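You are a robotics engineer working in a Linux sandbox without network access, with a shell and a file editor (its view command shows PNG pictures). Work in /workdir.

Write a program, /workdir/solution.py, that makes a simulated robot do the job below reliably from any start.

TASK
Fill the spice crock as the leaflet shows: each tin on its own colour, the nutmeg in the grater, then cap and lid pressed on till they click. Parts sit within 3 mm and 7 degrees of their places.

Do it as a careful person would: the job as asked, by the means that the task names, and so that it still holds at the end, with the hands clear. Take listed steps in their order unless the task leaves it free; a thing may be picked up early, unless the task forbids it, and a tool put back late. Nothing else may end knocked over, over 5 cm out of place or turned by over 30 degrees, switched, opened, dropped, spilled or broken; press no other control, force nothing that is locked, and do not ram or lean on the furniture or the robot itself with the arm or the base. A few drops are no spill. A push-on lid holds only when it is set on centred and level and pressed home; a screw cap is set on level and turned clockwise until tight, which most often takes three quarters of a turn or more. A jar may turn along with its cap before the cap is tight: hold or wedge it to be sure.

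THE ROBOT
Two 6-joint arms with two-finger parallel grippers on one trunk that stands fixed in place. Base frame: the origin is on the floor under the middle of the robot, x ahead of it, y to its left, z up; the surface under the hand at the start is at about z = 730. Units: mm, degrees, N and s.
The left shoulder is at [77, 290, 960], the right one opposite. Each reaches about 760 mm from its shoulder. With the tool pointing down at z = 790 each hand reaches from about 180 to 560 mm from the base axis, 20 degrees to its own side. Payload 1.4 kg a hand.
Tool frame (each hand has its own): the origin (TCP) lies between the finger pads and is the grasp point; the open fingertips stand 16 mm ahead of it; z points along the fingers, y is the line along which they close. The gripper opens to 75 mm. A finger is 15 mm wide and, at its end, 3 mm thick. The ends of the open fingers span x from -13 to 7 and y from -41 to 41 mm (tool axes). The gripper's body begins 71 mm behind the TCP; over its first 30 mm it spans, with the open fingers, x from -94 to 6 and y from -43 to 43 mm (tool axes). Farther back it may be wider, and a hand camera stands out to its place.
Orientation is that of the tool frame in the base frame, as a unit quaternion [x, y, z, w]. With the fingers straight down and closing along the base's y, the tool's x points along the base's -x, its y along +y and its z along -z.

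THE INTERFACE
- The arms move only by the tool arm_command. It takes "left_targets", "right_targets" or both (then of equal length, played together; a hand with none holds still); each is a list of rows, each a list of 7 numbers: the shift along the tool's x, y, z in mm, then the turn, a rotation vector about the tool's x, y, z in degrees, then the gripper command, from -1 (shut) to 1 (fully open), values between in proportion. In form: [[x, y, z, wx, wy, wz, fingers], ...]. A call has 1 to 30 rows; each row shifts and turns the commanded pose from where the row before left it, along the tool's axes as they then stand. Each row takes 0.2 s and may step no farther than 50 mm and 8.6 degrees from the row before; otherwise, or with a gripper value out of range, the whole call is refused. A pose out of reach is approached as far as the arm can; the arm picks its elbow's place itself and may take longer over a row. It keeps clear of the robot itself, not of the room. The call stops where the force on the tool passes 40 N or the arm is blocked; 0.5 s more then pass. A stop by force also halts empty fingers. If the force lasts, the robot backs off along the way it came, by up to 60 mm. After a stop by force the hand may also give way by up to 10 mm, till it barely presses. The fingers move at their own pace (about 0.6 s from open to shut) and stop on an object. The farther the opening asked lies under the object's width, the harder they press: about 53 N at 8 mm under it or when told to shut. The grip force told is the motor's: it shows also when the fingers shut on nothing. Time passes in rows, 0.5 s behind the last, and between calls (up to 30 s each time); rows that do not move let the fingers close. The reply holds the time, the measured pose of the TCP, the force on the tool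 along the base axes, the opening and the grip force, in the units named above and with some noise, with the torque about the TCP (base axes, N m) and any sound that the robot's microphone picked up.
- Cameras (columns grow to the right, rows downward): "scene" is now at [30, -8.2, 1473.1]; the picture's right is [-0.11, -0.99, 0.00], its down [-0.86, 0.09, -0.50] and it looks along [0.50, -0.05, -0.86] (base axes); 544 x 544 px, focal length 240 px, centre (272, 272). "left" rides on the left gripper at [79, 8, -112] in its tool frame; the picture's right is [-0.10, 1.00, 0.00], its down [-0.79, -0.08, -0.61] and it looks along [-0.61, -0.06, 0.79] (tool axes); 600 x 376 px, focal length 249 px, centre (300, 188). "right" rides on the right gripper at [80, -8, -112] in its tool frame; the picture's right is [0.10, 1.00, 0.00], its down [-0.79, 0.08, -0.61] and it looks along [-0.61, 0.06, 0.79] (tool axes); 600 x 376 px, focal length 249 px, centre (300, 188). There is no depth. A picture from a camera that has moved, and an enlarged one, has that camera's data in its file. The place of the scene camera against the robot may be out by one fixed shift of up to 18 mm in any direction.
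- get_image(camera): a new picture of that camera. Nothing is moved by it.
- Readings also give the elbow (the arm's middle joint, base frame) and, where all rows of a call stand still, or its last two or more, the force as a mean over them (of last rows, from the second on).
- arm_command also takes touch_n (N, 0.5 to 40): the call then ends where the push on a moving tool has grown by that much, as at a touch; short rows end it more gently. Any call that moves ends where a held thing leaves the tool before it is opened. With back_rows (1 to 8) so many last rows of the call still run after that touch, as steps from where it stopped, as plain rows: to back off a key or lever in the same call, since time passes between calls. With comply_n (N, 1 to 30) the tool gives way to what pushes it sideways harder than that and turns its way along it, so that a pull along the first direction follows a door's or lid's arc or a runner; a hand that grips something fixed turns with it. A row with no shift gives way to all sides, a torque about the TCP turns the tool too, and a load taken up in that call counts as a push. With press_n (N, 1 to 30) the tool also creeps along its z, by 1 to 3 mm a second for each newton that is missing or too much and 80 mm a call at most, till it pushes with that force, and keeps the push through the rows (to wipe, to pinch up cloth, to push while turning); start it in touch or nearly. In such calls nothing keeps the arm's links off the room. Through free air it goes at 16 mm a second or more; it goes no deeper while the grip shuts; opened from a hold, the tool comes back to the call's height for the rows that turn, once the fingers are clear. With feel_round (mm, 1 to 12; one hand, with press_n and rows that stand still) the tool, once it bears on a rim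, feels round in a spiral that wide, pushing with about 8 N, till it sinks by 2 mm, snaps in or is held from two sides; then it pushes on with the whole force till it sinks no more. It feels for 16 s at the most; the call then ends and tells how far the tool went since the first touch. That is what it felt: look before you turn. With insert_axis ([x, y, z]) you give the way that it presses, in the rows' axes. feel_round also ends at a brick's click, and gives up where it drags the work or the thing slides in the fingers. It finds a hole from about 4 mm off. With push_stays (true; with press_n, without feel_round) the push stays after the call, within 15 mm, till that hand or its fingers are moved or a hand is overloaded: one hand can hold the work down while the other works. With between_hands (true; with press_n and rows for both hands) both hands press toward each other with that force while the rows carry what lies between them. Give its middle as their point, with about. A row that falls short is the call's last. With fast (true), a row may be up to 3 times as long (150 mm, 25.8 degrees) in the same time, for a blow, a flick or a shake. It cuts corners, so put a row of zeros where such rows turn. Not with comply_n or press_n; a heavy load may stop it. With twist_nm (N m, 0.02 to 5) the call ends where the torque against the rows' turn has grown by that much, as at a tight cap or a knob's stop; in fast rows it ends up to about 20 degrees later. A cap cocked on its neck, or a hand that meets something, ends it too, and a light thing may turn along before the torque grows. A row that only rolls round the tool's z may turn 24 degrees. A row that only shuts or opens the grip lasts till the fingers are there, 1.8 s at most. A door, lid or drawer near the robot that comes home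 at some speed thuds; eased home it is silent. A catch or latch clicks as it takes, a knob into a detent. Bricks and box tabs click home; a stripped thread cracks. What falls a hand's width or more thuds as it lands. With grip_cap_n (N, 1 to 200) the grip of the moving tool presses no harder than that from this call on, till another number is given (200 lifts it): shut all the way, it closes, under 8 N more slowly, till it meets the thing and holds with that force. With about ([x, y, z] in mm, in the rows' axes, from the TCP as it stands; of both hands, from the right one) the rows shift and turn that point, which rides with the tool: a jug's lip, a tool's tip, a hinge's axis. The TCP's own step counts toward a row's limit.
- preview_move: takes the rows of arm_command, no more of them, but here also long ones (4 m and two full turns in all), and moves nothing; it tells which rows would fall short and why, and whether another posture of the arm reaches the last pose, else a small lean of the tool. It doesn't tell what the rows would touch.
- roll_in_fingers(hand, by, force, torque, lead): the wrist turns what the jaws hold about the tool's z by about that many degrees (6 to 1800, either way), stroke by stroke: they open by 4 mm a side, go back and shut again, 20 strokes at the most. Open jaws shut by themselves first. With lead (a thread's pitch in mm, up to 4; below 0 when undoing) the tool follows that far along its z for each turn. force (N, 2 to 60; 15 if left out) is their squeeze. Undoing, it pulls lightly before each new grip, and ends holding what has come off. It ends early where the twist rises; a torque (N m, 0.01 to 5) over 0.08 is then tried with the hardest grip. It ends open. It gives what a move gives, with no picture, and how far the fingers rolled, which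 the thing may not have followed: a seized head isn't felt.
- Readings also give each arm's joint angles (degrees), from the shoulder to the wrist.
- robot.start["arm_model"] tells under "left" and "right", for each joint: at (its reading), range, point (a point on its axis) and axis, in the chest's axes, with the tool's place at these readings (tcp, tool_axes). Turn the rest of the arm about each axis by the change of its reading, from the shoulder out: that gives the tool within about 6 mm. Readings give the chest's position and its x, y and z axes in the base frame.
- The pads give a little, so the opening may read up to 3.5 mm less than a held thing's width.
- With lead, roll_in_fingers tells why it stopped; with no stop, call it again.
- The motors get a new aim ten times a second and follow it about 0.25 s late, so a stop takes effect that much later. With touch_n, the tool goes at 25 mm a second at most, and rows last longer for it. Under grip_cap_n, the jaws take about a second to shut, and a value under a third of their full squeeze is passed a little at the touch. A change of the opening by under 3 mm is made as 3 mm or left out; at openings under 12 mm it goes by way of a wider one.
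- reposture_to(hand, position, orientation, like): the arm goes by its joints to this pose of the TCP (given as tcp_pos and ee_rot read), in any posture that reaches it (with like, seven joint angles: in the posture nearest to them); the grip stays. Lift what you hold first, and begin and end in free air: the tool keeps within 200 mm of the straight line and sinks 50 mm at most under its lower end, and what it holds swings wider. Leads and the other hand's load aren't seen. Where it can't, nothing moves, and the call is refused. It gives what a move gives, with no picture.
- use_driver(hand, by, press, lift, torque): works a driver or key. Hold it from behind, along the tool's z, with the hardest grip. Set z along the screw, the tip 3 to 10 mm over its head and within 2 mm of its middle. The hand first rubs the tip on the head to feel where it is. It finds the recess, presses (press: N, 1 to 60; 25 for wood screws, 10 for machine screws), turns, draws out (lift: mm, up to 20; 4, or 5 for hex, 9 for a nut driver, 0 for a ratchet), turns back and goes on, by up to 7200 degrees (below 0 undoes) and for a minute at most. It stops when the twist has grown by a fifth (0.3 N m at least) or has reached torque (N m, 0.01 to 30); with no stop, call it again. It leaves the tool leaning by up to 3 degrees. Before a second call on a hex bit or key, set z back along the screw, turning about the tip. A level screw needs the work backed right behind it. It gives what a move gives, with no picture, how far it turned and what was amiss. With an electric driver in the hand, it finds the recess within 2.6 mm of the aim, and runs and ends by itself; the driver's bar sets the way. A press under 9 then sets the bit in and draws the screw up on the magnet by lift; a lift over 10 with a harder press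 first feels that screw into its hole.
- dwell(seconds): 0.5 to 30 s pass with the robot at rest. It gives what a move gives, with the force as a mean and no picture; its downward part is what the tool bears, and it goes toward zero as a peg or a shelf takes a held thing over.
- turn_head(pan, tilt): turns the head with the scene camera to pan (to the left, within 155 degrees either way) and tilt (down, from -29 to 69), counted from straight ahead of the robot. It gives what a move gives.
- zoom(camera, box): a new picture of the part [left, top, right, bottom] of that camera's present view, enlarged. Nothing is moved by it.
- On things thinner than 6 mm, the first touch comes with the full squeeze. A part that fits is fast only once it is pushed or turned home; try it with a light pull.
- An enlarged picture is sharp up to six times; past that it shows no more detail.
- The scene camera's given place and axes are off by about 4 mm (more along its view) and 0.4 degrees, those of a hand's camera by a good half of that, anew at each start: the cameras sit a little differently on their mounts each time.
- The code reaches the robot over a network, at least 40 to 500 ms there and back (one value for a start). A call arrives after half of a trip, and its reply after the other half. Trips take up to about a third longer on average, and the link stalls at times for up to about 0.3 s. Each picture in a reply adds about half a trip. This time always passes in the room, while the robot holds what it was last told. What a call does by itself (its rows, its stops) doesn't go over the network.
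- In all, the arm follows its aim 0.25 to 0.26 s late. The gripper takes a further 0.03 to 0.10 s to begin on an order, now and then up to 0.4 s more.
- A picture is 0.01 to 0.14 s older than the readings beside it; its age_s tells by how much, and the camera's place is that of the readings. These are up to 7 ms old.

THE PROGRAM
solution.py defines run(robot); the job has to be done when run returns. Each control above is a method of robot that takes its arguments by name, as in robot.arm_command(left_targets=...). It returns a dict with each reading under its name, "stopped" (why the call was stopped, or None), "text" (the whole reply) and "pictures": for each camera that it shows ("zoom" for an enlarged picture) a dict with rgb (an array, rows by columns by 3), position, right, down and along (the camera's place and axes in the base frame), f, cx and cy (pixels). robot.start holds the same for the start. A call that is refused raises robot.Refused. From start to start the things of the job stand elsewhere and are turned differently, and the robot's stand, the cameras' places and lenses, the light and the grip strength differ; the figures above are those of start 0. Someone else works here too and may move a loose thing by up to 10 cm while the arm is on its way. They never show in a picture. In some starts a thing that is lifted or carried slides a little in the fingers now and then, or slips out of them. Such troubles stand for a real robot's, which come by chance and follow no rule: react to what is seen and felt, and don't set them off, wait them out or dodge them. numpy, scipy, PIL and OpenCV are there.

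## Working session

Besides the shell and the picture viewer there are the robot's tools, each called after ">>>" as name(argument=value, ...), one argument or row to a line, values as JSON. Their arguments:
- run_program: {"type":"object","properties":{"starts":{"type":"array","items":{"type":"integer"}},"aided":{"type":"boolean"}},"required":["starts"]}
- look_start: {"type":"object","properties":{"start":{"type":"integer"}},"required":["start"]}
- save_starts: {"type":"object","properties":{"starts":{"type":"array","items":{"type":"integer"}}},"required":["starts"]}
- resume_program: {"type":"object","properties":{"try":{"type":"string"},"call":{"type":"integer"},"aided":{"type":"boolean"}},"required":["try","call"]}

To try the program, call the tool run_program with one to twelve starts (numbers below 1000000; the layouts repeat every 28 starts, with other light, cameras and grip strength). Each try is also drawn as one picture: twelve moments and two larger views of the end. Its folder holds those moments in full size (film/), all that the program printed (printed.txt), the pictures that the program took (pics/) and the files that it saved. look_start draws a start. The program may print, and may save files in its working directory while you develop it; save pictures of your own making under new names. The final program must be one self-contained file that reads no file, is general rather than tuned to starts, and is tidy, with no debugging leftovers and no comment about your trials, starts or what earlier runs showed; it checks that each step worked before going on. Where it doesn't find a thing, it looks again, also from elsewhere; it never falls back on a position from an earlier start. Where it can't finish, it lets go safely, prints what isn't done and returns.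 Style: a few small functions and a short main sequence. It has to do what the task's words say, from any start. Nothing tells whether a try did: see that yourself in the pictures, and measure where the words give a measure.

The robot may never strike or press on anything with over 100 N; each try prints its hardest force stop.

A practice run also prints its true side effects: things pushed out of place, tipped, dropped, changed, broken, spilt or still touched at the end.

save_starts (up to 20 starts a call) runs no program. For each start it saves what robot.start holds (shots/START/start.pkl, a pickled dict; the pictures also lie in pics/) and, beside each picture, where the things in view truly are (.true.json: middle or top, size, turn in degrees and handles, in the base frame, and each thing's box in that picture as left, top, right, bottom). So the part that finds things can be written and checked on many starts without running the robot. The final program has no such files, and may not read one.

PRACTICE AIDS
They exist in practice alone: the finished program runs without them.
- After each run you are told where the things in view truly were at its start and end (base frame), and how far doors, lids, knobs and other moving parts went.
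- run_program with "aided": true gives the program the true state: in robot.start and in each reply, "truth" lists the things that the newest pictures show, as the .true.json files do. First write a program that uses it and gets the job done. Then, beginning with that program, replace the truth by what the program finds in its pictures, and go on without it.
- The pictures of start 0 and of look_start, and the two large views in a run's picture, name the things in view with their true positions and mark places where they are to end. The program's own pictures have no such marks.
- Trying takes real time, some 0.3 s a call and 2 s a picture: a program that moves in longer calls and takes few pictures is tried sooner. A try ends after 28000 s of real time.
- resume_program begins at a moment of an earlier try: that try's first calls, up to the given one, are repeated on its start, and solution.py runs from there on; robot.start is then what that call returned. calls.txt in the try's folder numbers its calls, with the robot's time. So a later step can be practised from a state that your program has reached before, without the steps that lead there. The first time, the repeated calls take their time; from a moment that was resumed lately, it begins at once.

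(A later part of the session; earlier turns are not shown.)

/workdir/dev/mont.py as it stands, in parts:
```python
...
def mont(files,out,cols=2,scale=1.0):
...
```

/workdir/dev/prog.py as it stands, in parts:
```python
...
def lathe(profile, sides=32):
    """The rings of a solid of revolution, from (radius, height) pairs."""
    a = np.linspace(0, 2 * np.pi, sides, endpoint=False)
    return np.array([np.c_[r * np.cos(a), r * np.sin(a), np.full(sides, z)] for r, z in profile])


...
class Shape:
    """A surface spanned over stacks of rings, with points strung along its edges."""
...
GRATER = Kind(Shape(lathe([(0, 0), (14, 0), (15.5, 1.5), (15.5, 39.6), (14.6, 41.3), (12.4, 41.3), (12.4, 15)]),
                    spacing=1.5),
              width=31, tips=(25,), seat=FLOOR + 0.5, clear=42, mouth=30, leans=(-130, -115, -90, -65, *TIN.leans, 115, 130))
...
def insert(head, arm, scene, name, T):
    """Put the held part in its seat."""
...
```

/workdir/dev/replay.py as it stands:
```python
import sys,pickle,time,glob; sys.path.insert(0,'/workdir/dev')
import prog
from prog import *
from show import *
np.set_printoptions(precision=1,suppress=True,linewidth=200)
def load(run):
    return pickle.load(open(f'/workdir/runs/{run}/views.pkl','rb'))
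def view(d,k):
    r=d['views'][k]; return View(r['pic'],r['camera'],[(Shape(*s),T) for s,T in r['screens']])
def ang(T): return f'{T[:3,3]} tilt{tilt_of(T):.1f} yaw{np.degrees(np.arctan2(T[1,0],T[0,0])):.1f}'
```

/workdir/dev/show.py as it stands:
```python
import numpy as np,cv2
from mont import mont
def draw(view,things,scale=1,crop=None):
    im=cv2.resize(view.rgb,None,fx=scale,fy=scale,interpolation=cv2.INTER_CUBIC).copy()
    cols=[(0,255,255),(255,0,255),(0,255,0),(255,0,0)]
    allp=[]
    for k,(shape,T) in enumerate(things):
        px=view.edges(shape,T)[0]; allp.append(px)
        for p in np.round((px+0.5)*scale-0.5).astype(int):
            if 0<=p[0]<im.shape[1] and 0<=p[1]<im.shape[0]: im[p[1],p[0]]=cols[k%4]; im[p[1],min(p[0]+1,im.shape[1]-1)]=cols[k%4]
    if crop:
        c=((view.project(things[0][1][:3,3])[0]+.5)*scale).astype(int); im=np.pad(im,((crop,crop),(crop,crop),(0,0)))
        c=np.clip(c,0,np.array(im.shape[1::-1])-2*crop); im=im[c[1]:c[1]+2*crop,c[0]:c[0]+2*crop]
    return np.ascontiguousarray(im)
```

```bash
cd /workdir; R=runs/019_start26; grep -v "reach ->\| crock 0" $R/log.txt | cut -c1-200 | sed -n '44,90p' | grep -v "CMD\|set_fingers"; cat > /tmp/a.py <<'EOF'
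import sys; sys.path.insert(0,'/workdir/dev')
from replay import *
d=load('019_start26'); V=d['views']; ims=[]
def arrow(v,T,sc=1,crop=None):
    im=draw(v,[(GRATER.shape,T),(Shape(lathe([(0,46),(3,46),(3,47),(0,47)])),T)],sc,crop); return im
for k in (12,15,16,22,25,31,34,40,43):
    r=V[k]
    if 'scene' in r:
        T=r['scene'][3]['grater']; ims.append(arrow(view(d,k+2),T,4,188))
    else: ims.append(arrow(view(d,k),[T for n,T,s in r['fits']][0])[:,112:488])
mont(ims,'/tmp/m.png',5,.8)
EOF
python3 /tmp/a.py
```

```text
[237 #91] pick left grater
  v43 grater 0.53 [433.2 367.9 757.3] tilt92.2 yaw63.6 moved [ 4.4  0.8 -2.2 -1.5 -1.1 -1.2]
plan -> grater left lean 48 pick q[ 29  31  69  16 -34 -55] s426 put [479.   -5.1 748.2] q[-41  51  96  92  15 -15] s345 final True
[254 #93] pick left grater
  v44 grater 0.53 [431.5 327.  757.3] tilt89.7 yaw14.9 moved [-1.5  0.4  1.5 -1.9  0.  -0.3]
survey -> v47 
plan -> grater left lean 85 pick q[-6 55 98 45  7 82] s339 put [316.6 393.5 746.3] q[ 36  59 109  44  -4 -56] s301 final False
[266 #101] pick left grater
  v50 grater 0.62 [429.7 374.6 763.3] tilt91.6 yaw160.3 moved [ 0.   6.8  5.9 -0.3  5.5 -1.2]
  v51 grater 0.55 [430.2 375.4 760.3] tilt91.6 yaw156.5 moved [ 0.5  0.8 -3.   0.  -0.7  0. ]
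  v52 grater 0.60 [432.  359.6 783.1] tilt91.9 yaw155.1 moved [ 0.3 -3.4 -1.2  0.4  0.2  0.3]
[296 #112] set_down left grater
  v53 grater 0.52 [316.9 390.4 770. ] tilt91.2 yaw-131.5 moved [-0.   0.  -0.1  0.  -0.  -0.2]
survey -> v56 grater 0.51 [320.2 386.8 746.8] tilt91.0 yaw-133.3
plan -> grater left lean 48 pick q[ 46  32  81  14 -27 -38] s392 put [479.   -5.1 748.2] q[-41  51  96  92  15 -15] s345 final True
[322 #125] pick left grater
  v59 grater 0.56 [321.5 388.4 746.7] tilt91.0 yaw-67.1 moved [ 1.3  1.7 -0.1  0.1 -1.4  0.9]
  v60 grater 0.46 [321.2 389.9 746.4] tilt90.7 yaw-144.5 moved [-0.2  1.4 -0.3  0.2  1.4  0.2]
  TROUBLE the left arm falls short
PRINT Looking again: the left arm falls short.
survey -> v63 grater 0.55 [315.1 389.2 747.7] tilt90.2 yaw-25.3
plan -> grater left lean 48 pick q[ 49  36  87  19 -28 -39] s375 put [479.   -5.1 748.2] q[-41  51  96  91  15 -15] s345 final True
[366 #139] pick left grater
  v66 grater 0.54 [316.8 391.4 746.7] tilt90.7 yaw-10.4 moved [ 1.8  2.2 -0.9 -0.3 -2.   0.1]
  v67 grater 0.48 [316.  392.4 746.5] tilt90.7 yaw-16.3 moved [-0.8  1.  -0.2 -0.1  0.6 -0.2]
  TROUBLE the left arm falls short
PRINT Looking again: the left arm falls short.
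survey -> v70 
plan -> grater left lean 48 pick q[ 51  38  92  24 -31 -41] s359 put [479.   -5.1 748.2] q[-41  51  96  92  15 -15] s345 final True
[411 #153] pick left grater
  v73 grater 0.54 [317.9 391.3 746.5] tilt90.8 yaw-7.0 moved [ 1.4  2.9 -0.6 -0.3 -0.1  1. ]
  v74 grater 0.47 [317.6 392.  746.1] tilt90.6 yaw-7.6 moved [-0.4  0.8 -0.4  0.1  0.7  0. ]
  v75 grater 0.49 [318.3 407.1 764.1] tilt89.2 yaw26.2 moved [-1.2 -2.8 -2.4  1.  -1.3 -2. ]
[442 #162] insert left grater
  v76 grater 0.60 [469.3  -7.  798. ] tilt4.6 yaw-23.2 moved [-0.3  0.2 -0.8  2.1  3.6 -0.5]
  v77 grater 0.59 [478.3  -9.4 784.8] tilt0.8 yaw-22.5 moved [ 0.2 -0.  -0.1  0.1 -0.1  0.9]
  v78 grater 0.59 [480.5  -5.2 784.4] tilt0.9 yaw-23.6 moved [-0.3  0.1  0.  -0.   0.  -1. ]
  line_up -> [-0.6  1.1 36.3  0.1 -0.1] true [1. 0.] z807.0 t4
  press -> at [ 5.3 -0.9 19.  -0.2 -1.6] F[-4.7  2.   7. ]
  press -> at [ 7.1 -3.5  2.7 -1.  -4.3] F[-2.7  1.1  6.4]
  lower -> True grater [ 7.1 -3.5  2.7 -1.  -4.3]
v80 grater 0.49 [482.2  -7.6 748.3] tilt1.8 yaw-0.4 moved [ 0.  -0.9  0.1 -1.3  0.9 -0.1]
```

View /tmp/m.png

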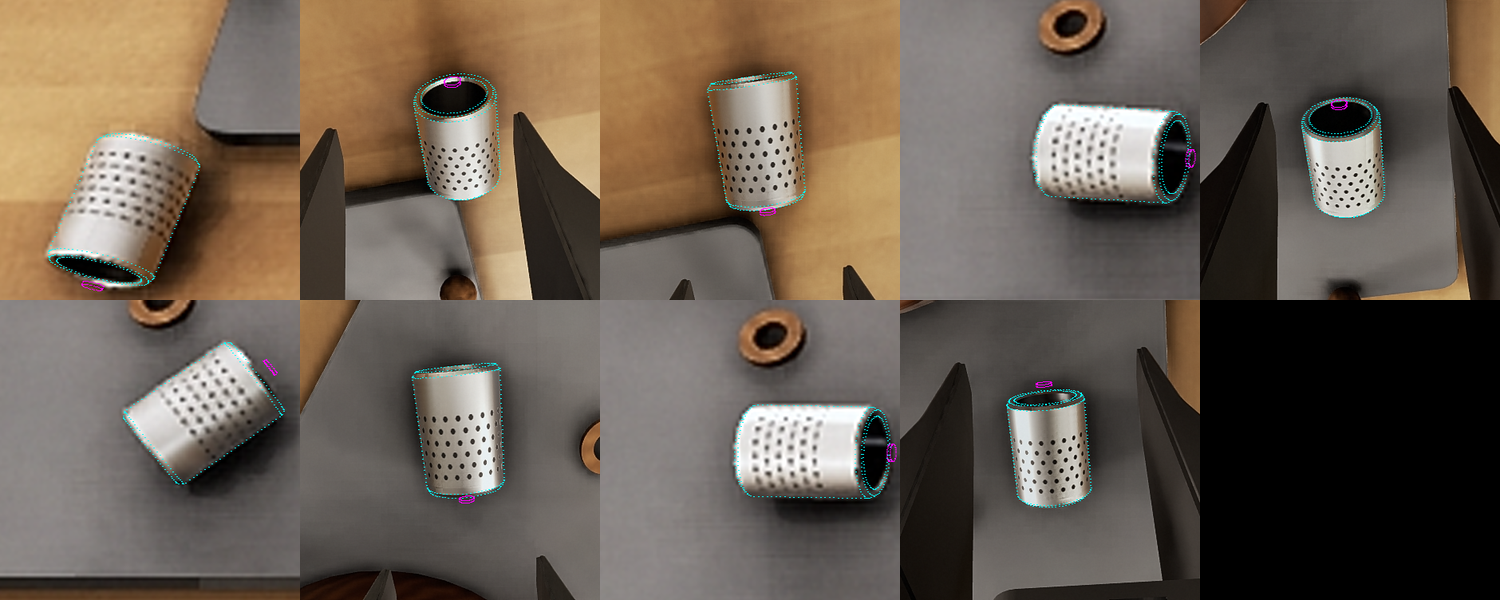

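```bash
cd /workdir; wc -l dev/p*.py; cat dev/p1_geometry.py dev/p2_vision.py
```

```text
   214 dev/p1_geometry.py
   179 dev/p2_vision.py
   175 dev/p3_arm.py
   131 dev/p4_plan.py
   214 dev/p5_survey.py
   262 dev/p6_job.py
  1181 dev/prog.py
  2356 total
"""Fill the spice crock: grater, nutmeg, cap, eight tins, lid.

Parts are found by fitting edge models to the pictures. The head camera gives rough places; the
hand's own camera guides each grasp and each insertion. A part that cannot go to its seat in one
grasp is set down and taken again. Poses are 4 x 4 matrices; units are mm and degrees.
"""
from contextlib import suppress
from dataclasses import dataclass, field, replace

import cv2
import numpy as np
from numpy.linalg import inv, norm
from scipy.ndimage import maximum_filter1d
from scipy.optimize import linear_sum_assignment
from scipy.spatial.transform import Rotation


class Trouble(Exception):
    """A step did not work out."""


# ---------------------------------------------------------------- geometry

def unit(v):
    return v / np.maximum(norm(v, axis=-1, keepdims=True), 1e-9)


def pose(shift=(0, 0, 0), turn=(0, 0, 0)):
    T = np.eye(4)
    T[:3, :3], T[:3, 3] = Rotation.from_rotvec(turn, degrees=True).as_matrix(), shift
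    return T


def spin(angle):
    return pose(turn=(0, 0, angle))


def up(height):
    return pose((0, 0, height))


def apply(T, points):
    return np.asarray(points, float) @ T[:3, :3].T + T[:3, 3]


def turn_of(T):
    return Rotation.from_matrix(T[:3, :3]).as_rotvec(degrees=True)


def nudge(T, change):
    """T shifted by change[:3] and turned by change[3:] about its own origin, in outer axes."""
    return pose(T[:3, 3] + change[:3], change[3:]) @ pose(-T[:3, 3]) @ T


def change_between(A, B):
    return np.r_[B[:3, 3] - A[:3, 3], turn_of(B @ inv(A))]


def swing(a, b):
    """The smallest turn that takes direction a to direction b."""
    axis = np.cross(a, b)
    return unit(axis) * np.degrees(np.arctan2(norm(axis), np.dot(a, b)))


def tilt_of(T):
    return norm(swing(T[:3, 2], (0, 0, 1)))


def likeness(A, B, distance, angle):
    """1 for poses that are the same, falling off to 0 as their places and their z axes part."""
    apart = norm((A - B)[..., :3, 2:], axis=-2) / (np.radians(angle), distance)
    return np.exp(-(apart ** 2).sum(-1))


def lathe(profile, sides=32):
    """The rings of a solid of revolution, from (radius, height) pairs."""
    a = np.linspace(0, 2 * np.pi, sides, endpoint=False)
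    return np.array([np.c_[r * np.cos(a), r * np.sin(a), np.full(sides, z)] for r, z in profile])


def prism(corners, bottom, top):
    middle = np.tile(np.mean(corners, 0), (len(corners), 1))
    levels = (middle, bottom), (corners, bottom), (corners, top), (middle, top)
    return np.array([np.c_[xy, np.full(len(xy), z)] for xy, z in levels])


def wedge(nose, nose_half, radius, half):
    a = np.linspace(-1, 1, 7) * np.arcsin(half / radius)
    return np.r_[[(nose, -nose_half)], radius * np.c_[np.cos(a), np.sin(a)], [(nose, nose_half)]]


class Shape:
    """A surface spanned over stacks of rings, with points strung along its edges."""

    def __init__(self, *stacks, spacing=2.0):
        self.stacks, triangles, edges = stacks, [], []
        for rings in stacks:
            a, d = rings[:-1], rings[1:]
            b, c = np.roll(a, -1, 1), np.roll(d, -1, 1)
            n = unit(np.cross(c - a, d - b))
            triangles += [np.stack(t, -2).reshape(-1, 3, 3) for t in ((a, b, c), (a, c, d))]
            both_ways = (a, d, n, np.roll(n, 1, 1)), (a[1:], b[1:], n[1:], n[:-1])
            edges += [np.stack(e, -2).reshape(-1, 4, 3) for e in both_ways]
        self.triangles, self.corners = np.concatenate(triangles), np.concatenate([s.reshape(-1, 3) for s in stacks])
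        start, end, n1, n2 = np.concatenate(edges).transpose(1, 0, 2)
        length = norm(end - start, axis=1) / spacing
        count = np.ceil(length - 0.05).astype(int)
        i = np.repeat(np.arange(len(count)), count)
        share = (np.arange(len(i)) - (np.cumsum(count) - count)[i] + 0.5) / count[i]
        self.points, self.along = start[i] + (end - start)[i] * share[:, None], unit(end - start)[i]
        self.normals, self.weight = np.stack([n1[i], n2[i]]), length[i] / count[i]
        self.sharp = (n1 * n2).sum(1)[i] < 0.9

    def edges_facing(self, eye):
        one, other = ((eye - self.points) * self.normals).sum(2) > 0
        return np.flatnonzero((one != other) | (one & self.sharp))


# ---------------------------------------------------------------- the things

FLOOR, KNOB_RADIUS = 6.1, 55.5
BOARD_HALF, BOARD_THICK = np.array([105, 470]), 12
BOARD = Shape(prism(BOARD_HALF * [(1, -1), (1, 1), (-1, 1), (-1, -1)], -BOARD_THICK, 0), spacing=8)
DIVIDER = np.array([[(x, y, z) for y, z in ((1.4, 20), (0, 25.4), (-1.4, 20))] for x in (20.5, 85.2)])
CROCK = Shape(
    lathe([(0, 0), (93.9, 0), (93.9, 12), (94, 12), (94, 17.6), (93.9, 17.6), (93.9, 25.6),
           (89.8, 32.2), (85.2, 32.1), (85.2, FLOOR)], 64),
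    lathe([(20.7, FLOOR), (20.7, 25.4), (16.3, 25.1), (16.3, FLOOR)]),
    *[apply(spin(a + 22.5), DIVIDER) for a in range(0, 360, 45)],
    *[apply(spin(a), prism(wedge(30, 7.1, 82.1, 26.8), FLOOR, FLOOR + 0.1)[1:]) for a in range(0, 360, 45)],
    spacing=3)
CROCK_SCREENS = np.concatenate([
    apply(spin(a + 22.5), [[(20, 0, FLOOR), (85, 0, FLOOR), (85, 0, 24)], [(20, 0, FLOOR), (85, 0, 24), (20, 0, 24)]])[:, ::way]
    for a in range(0, 360, 45) for way in (1, -1)])
CROCK.triangles = np.r_[CROCK.triangles, CROCK_SCREENS]


@dataclass(frozen=True, eq=False)
class Kind:
    """A sort of part. Its origin is under its axis; the fingers close across that axis."""
    shape: Shape
    width: float      # across the place where it is gripped
    tips: tuple       # heights of the fingertips on it, the best first
    seat: float       # height of its underside in the filled crock
    clear: float      # height of its underside while it is lined up
    mouth: float      # height of its underside just before it goes in
    within: float = 1.2  # how well it has to be lined up
    sure: float = 0.38   # the least share of its edges that a hand's camera must see
    clicks: bool = False
    leans: tuple = (-21, -14, -7, 0, 7, 14, 20, 26, 32, 38, 44, 48)  # of the fingers against the axis


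TIN_OUTLINE = wedge(21.25, 6.5, 84, 30.15) - (KNOB_RADIUS, 0)
TIN = Kind(Shape(prism(TIN_OUTLINE, 0, 28.25), prism(TIN_OUTLINE, 21.6, 23),  # its body and its gold stripe
                 lathe([(7, 28.25), (7.1, 40.3), (5, 43.4), (0, 43.4)], 20)),
           width=14, tips=(30.5,), seat=FLOOR + 1, clear=61, mouth=38, within=1.8,
           leans=(-48, -42, -32, *Kind.leans, 54, 70, 85))
GRATER = Kind(Shape(lathe([(0, 0), (14, 0), (15.5, 1.5), (15.5, 39.6), (14.6, 41.3), (12.4, 41.3), (12.4, 15)]),
                    spacing=1.5),
              width=31, tips=(25,), seat=FLOOR + 0.5, clear=42, mouth=30, leans=(-130, -115, -90, -65, *TIN.leans, 115, 130))
NUTMEG = Kind(Shape(lathe([(10 * np.sin(a), 10 - 10 * np.cos(a)) for a in np.linspace(0, np.pi, 17)]), spacing=1),
              width=20, tips=(1.5,), seat=10, clear=60, mouth=48, within=2.5, sure=0.6)
CAP = Kind(Shape(lathe([(0, 0), (19, 0), (19, 12.2), (17.7, 14.1), (0, 14.1)]), spacing=1.5),
           width=38, tips=(1.5, 4.5), seat=38, clear=58, mouth=51, clicks=True, leans=(*Kind.leans, 54, 60, 66))
LID = Kind(Shape(lathe([(0, 0), (95, 0), (94.6, 32.2), (93.4, 33.6), (0, 33.6)], 64),
                 lathe([(10.7, 33.6), (10.7, 56.6), (15.6, 56.6), (15.6, 63), (13, 65.5), (0, 67)]), spacing=3),
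           width=31, tips=(48,), seat=26, clear=64, mouth=42, clicks=True)
TINS = "turmeric", "bay", "ginger", "paprika", "cloves", "juniper", "mace", "sumac"
KINDS = {"grater": GRATER, "nutmeg": NUTMEG, "cap": CAP, **dict.fromkeys(TINS, TIN), "lid": LID}


@dataclass
class Scene:
    """What is known of the work: poses of the board, the crock and the loose parts."""
    board: np.ndarray = None
    crock: np.ndarray = None
    bays: dict = field(default_factory=dict)
    loose: dict = field(default_factory=dict)
    seated: list = field(default_factory=list)
    unchecked: str = None  # the part just put in
    mistaken: list = field(default_factory=list)  # (name, pose) of sightings that a closer look did not bear out

    @property
    def floor(self):
        return self.board[2, 3]

    @property
    def todo(self):
        return [name for name in KINDS if name not in self.seated]

    def seat(self, name):
        """The part's final pose in the crock's frame."""
        place = up(KINDS[name].seat)
        return spin(self.bays[name]) @ pose((KNOB_RADIUS, 0, 0)) @ place if name in TINS else place

    def put_in(self, name):
        self.seated.append(name)
        self.unchecked = name
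        del self.loose[name]

    def filled_crock(self):
        parts = [apply(self.seat(name), stack) for name in self.seated if name != "nutmeg"
                 for stack in KINDS[name].shape.stacks]
        shape = Shape(*CROCK.stacks, *parts, spacing=3)
        shape.triangles = np.r_[shape.triangles, CROCK_SCREENS]
        return shape

    def solids(self, but=None):
        """(shape, pose) of everything that stands on the board or the table."""
        things = [(KINDS[name].shape, T) for name, T in self.loose.items() if name != but]
        return things + [(CROCK, self.crock)] + [
            (KINDS[name].shape, self.crock @ self.seat(name)) for name in self.seated if name != but]


# ---------------------------------------------------------------- fitting shapes to pictures

def camera_pose(picture):
    axes = np.c_[picture["right"], picture["down"], picture["along"]]
    return pose(picture["position"], Rotation.from_matrix(axes).as_rotvec(degrees=True))


def enlarge(robot, camera, lens, eye, points, margin):
    """A picture of the points and a margin about them, from a camera whose pose is eye."""
    local = apply(inv(eye), points)
    spots = np.concatenate([(local[:, :2] + m) / np.maximum(local[:, 2:], 40) for m in (-margin, margin)])
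    size = np.array(lens["rgb"].shape[1::-1])
    spots = np.clip(spots * lens["f"] + (lens["cx"], lens["cy"]), 0, size)
    half = size * max(1 / 12, (np.ptp(spots, axis=0) / size / 2).max())
    middle = np.clip((spots.min(0) + spots.max(0)) / 2, half, size - half)
    return robot.zoom(camera=camera, box=[round(v) for v in (*(middle - half), *(middle + half))])["pictures"]["zoom"]


class View:
    """A picture with its camera's pose, and the things that may hide others in it."""

    def __init__(self, picture, camera, screens=()):
        self.rgb, self.f, self.camera, self.screens = picture["rgb"], picture["f"], camera, list(screens)
        self.centre, self.size = np.array([picture["cx"], picture["cy"]]) - 0.5, np.array(self.rgb.shape[1::-1])
        self.colours = np.log(self.rgb.astype(np.float32) + 10)
        light = cv2.GaussianBlur(np.log(self.rgb.astype(np.float32) + 30), (0, 0), 0.8)
        self.slopes, self.maps = (cv2.Sobel(light, -1, 1, 0) / 8, cv2.Sobel(light, -1, 0, 1) / 8), None

    @property
    def eye(self):
        return self.camera[:3, 3]

    def project(self, points):
        """Pixels and depths of points."""
        local = (points - self.eye) @ self.camera[:3, :3]
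        depth = np.maximum(local[..., 2], 1.0)
        return local[..., :2] / depth[..., None] * self.f + self.centre, depth

    def ray(self, pixel):
        return unit(self.camera[:3, :3] @ np.r_[(pixel - self.centre) / self.f, 1])

    def at_height(self, pixel, z):
        ray = self.ray(pixel)
        return self.eye + ray * (z - self.eye[2]) / ray[2]

    def outline(self, points):
        """The pixels within the hull of the points."""
        hull = cv2.convexHull(np.clip(self.project(points)[0], -1e4, 1e4).round().astype(np.int32))
        return cv2.fillConvexPoly(np.zeros(self.size[::-1], np.uint8), hull, 1) > 0

    def sees(self, points, solids):
        """Which points are in the picture and not behind one of the solids."""
        pixels = self.project(points)[0]
        inside = ((pixels > 2) & (pixels < self.size - 3)).all(1)
        triangles = np.concatenate([apply(T, shape.triangles) for shape, T in solids + self.screens])
        spots = self.project(triangles)[0]
        near = ((spots.max(1) >= pixels.min(0)) & (spots.min(1) <= pixels.max(0))).all(1)
        a, b, c = triangles[near].transpose(1, 0, 2)
        normal, out = np.cross(b - a, c - a), self.eye - a
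        height = (normal * out).sum(1)
        planes = np.stack([-normal, np.cross(c - a, out), np.cross(out, b - a)])[:, height > 1e-6]
        rays = points[inside] - self.eye
        whole, u, v = planes.astype(np.float32) @ unit(rays).astype(np.float32).T
        before = height[height > 1e-6, None] < whole * (norm(rays, axis=1) - 0.7)
        inside[inside] = ~((u >= 0) & (v >= 0) & (u + v <= whole) & before).any(0)
        return inside

    def edges(self, shape, T):
        """Visible edge points: pixels, normals, weights, and how a change of pose moves them."""
        i = shape.edges_facing(apply(inv(T), self.eye))
        i = i[self.sees(apply(T, shape.points[i]), [(shape, T)])]
        points = apply(T, shape.points[i])
        pixels, depth = self.project(points)
        along = unit(self.project(points + 0.1 * shape.along[i] @ T[:3, :3].T)[0] - pixels)
        normals = along[:, ::-1] * (-1, 1)
        pull = np.c_[normals * self.f, ((self.centre - pixels) * normals).sum(1)] @ self.camera[:3, :3].T
        pull /= depth[:, None]
        _, cell, crowd = np.unique(pixels // 3 @ (1, 1000), return_inverse=True, return_counts=True)
        return pixels, normals, shape.weight[i] / crowd[cell], np.c_[pull, np.radians(np.cross(points - T[:3, 3], pull))]

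    def steps(self, pixels, normals, span):
        """Offsets and strengths of the picture's edges along each normal."""
        offsets = np.arange(-span - 1.0, span + 2)
        grid = (pixels[:, None] + offsets[:, None] * normals[:, None]).astype(np.float32)
        gx, gy = (cv2.remap(slope, grid, None, cv2.INTER_LINEAR) for slope in self.slopes)
        across, strength = edge_strength(gx, gy, normals[:, :1, None], normals[:, 1:, None])
        before, here, after = across[:, :-2], across[:, 1:-1], across[:, 2:]
        fine = np.clip((after - before) / np.maximum(2 * (2 * here - before - after), 1e-9), -0.5, 0.5)
        return offsets[1:-1] + fine, strength[:, 1:-1] * ((here > before) & (here >= after))


def edge_strength(gx, gy, nx, ny):
    across = norm(gx * nx + gy * ny, axis=-1)
    clean = np.maximum(across - 1.5 * norm(gx * ny - gy * nx, axis=-1), 0)
    return across, clean / (clean + 0.03)


def fit(view, shape, start, doubt, spans=(8, 4, 3), T=None):
    """The pose that lays the shape's edges on the picture's, and the share of them that match.

    doubt: how far the pose may be from start: across and up (mm), in tilt and in turn (degrees).
    T: where to begin, if not at start.
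    """
    T, prior = start if T is None else T, np.diag(1 / np.repeat(doubt, (2, 1, 2, 1)) ** 2)
    for span in spans:
        pixels, normals, weight, pull = view.edges(shape, T)
        if len(pixels) < 10:
            return T, 0.0
        offsets, strength = view.steps(pixels, normals, span + 2)
        change, strayed = np.zeros(6), change_between(start, T)
        for blur in np.geomspace(span / 2, max(span / 5, 0.8), 5):
            match = strength * np.exp(-0.5 * ((offsets - (pull @ change)[:, None]) / blur) ** 2)
            trust = weight / (match.sum(1) + 0.15) / (2 * blur) ** 2
            change = np.linalg.solve(pull.T * (trust * match.sum(1)) @ pull + prior,
                                     pull.T @ (trust * (match * offsets).sum(1)) - prior @ strayed)
        T = nudge(T, change)
    return T, np.average(match.max(1), weights=weight)


def slide(view, shape, T, reach):
    """The best few places for the shape within reach (mm) across the picture, with their scores."""
    pad, step = 160, 2
    if view.maps is None:
        angles = np.arange(8, dtype=np.float32) * np.float32(np.pi / 8)
        maps = [cv2.GaussianBlur(edge_strength(*view.slopes, np.cos(a), np.sin(a))[1], (0, 0), 1.5) for a in angles]
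        view.maps = np.pad(maps, ((0, 0), (pad, pad), (pad, pad)))
    pixels, normals, weight, _ = view.edges(shape, T)
    if len(pixels) < 10:
        return [(T, 0.0)]
    origin, depth = view.project(T[:3, 3])
    r = int(min(reach * view.f / depth, pad - 1))
    ways = np.round(np.arctan2(normals[:, 1], normals[:, 0]) * 8 / np.pi).astype(int) % 8
    votes = sum(w * view.maps[way, y - r:y + r + 1:step, x - r:x + r + 1:step]
                for way, (x, y), w in zip(ways, np.round(pixels).astype(int) + pad, weight.astype(np.float32)))
    rows, columns = np.nonzero(votes == cv2.dilate(votes, np.ones((5, 5))))
    found = []
    for i in np.argsort(-votes[rows, columns])[:3]:
        place = view.eye + view.ray(origin + (columns[i] * step - r, rows[i] * step - r)) * norm(T[:3, 3] - view.eye)
        found.append((pose(place - T[:3, 3]) @ T, votes[rows[i], columns[i]] / weight.sum()))
    return found


def fits(view, shape, guesses, reach, doubt):
    """Several scored fits from rough poses."""
    slid = sorted((found for T in guesses for found in slide(view, shape, T, reach)), key=lambda found: -found[1])
    return [fit(view, shape, T, doubt, spans) for T, _ in slid[:3] for spans in ((8, 4, 3), (20, 9, 4, 3))]


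def search(view, shape, guesses, reach, doubt):
    return best(fits(view, shape, guesses, reach, doubt))


def locate(view, shape, start, reach, doubt):
    """The best fit near a pose: search, then jolt the fit for as long as that improves it."""
    found = search(view, shape, around(start, view, (0, -reach / 2, reach / 2)), reach, doubt)
    size = np.ptp(shape.corners[:, 0])
    depth, angle = norm(start[:3, 3] - view.eye) * min(4 / size, 0.06), min(800 / size, 12)
    for _ in range(4):
        T, score = found
        jolts = around(T, view, (-depth, depth)) + around(T, view, (0,), (-angle, angle)) + tipped(T, angle)
        usual = pose(T[:3, 3], turn_of(start))
        found = best([found] + [fit(view, shape, usual, doubt, (10, 4, 3), P) for P in jolts])
        if found[1] < score + 0.02:
            break
    return found


def tipped(T, angle):
    return [nudge(T, np.r_[0, 0, 0, x, y, 0] * angle) for x, y in ((1, 0), (-1, 0), (0, 1), (0, -1))]


def around(T, view, depths=(0,), angles=(0,)):
    """T moved away from the camera and turned about its own axis."""
    away = unit(T[:3, 3] - view.eye)
    return [pose(away * depth) @ T @ spin(angle) for depth in depths for angle in angles]


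def best(findings):
    return max(findings, key=lambda found: found[1])
```

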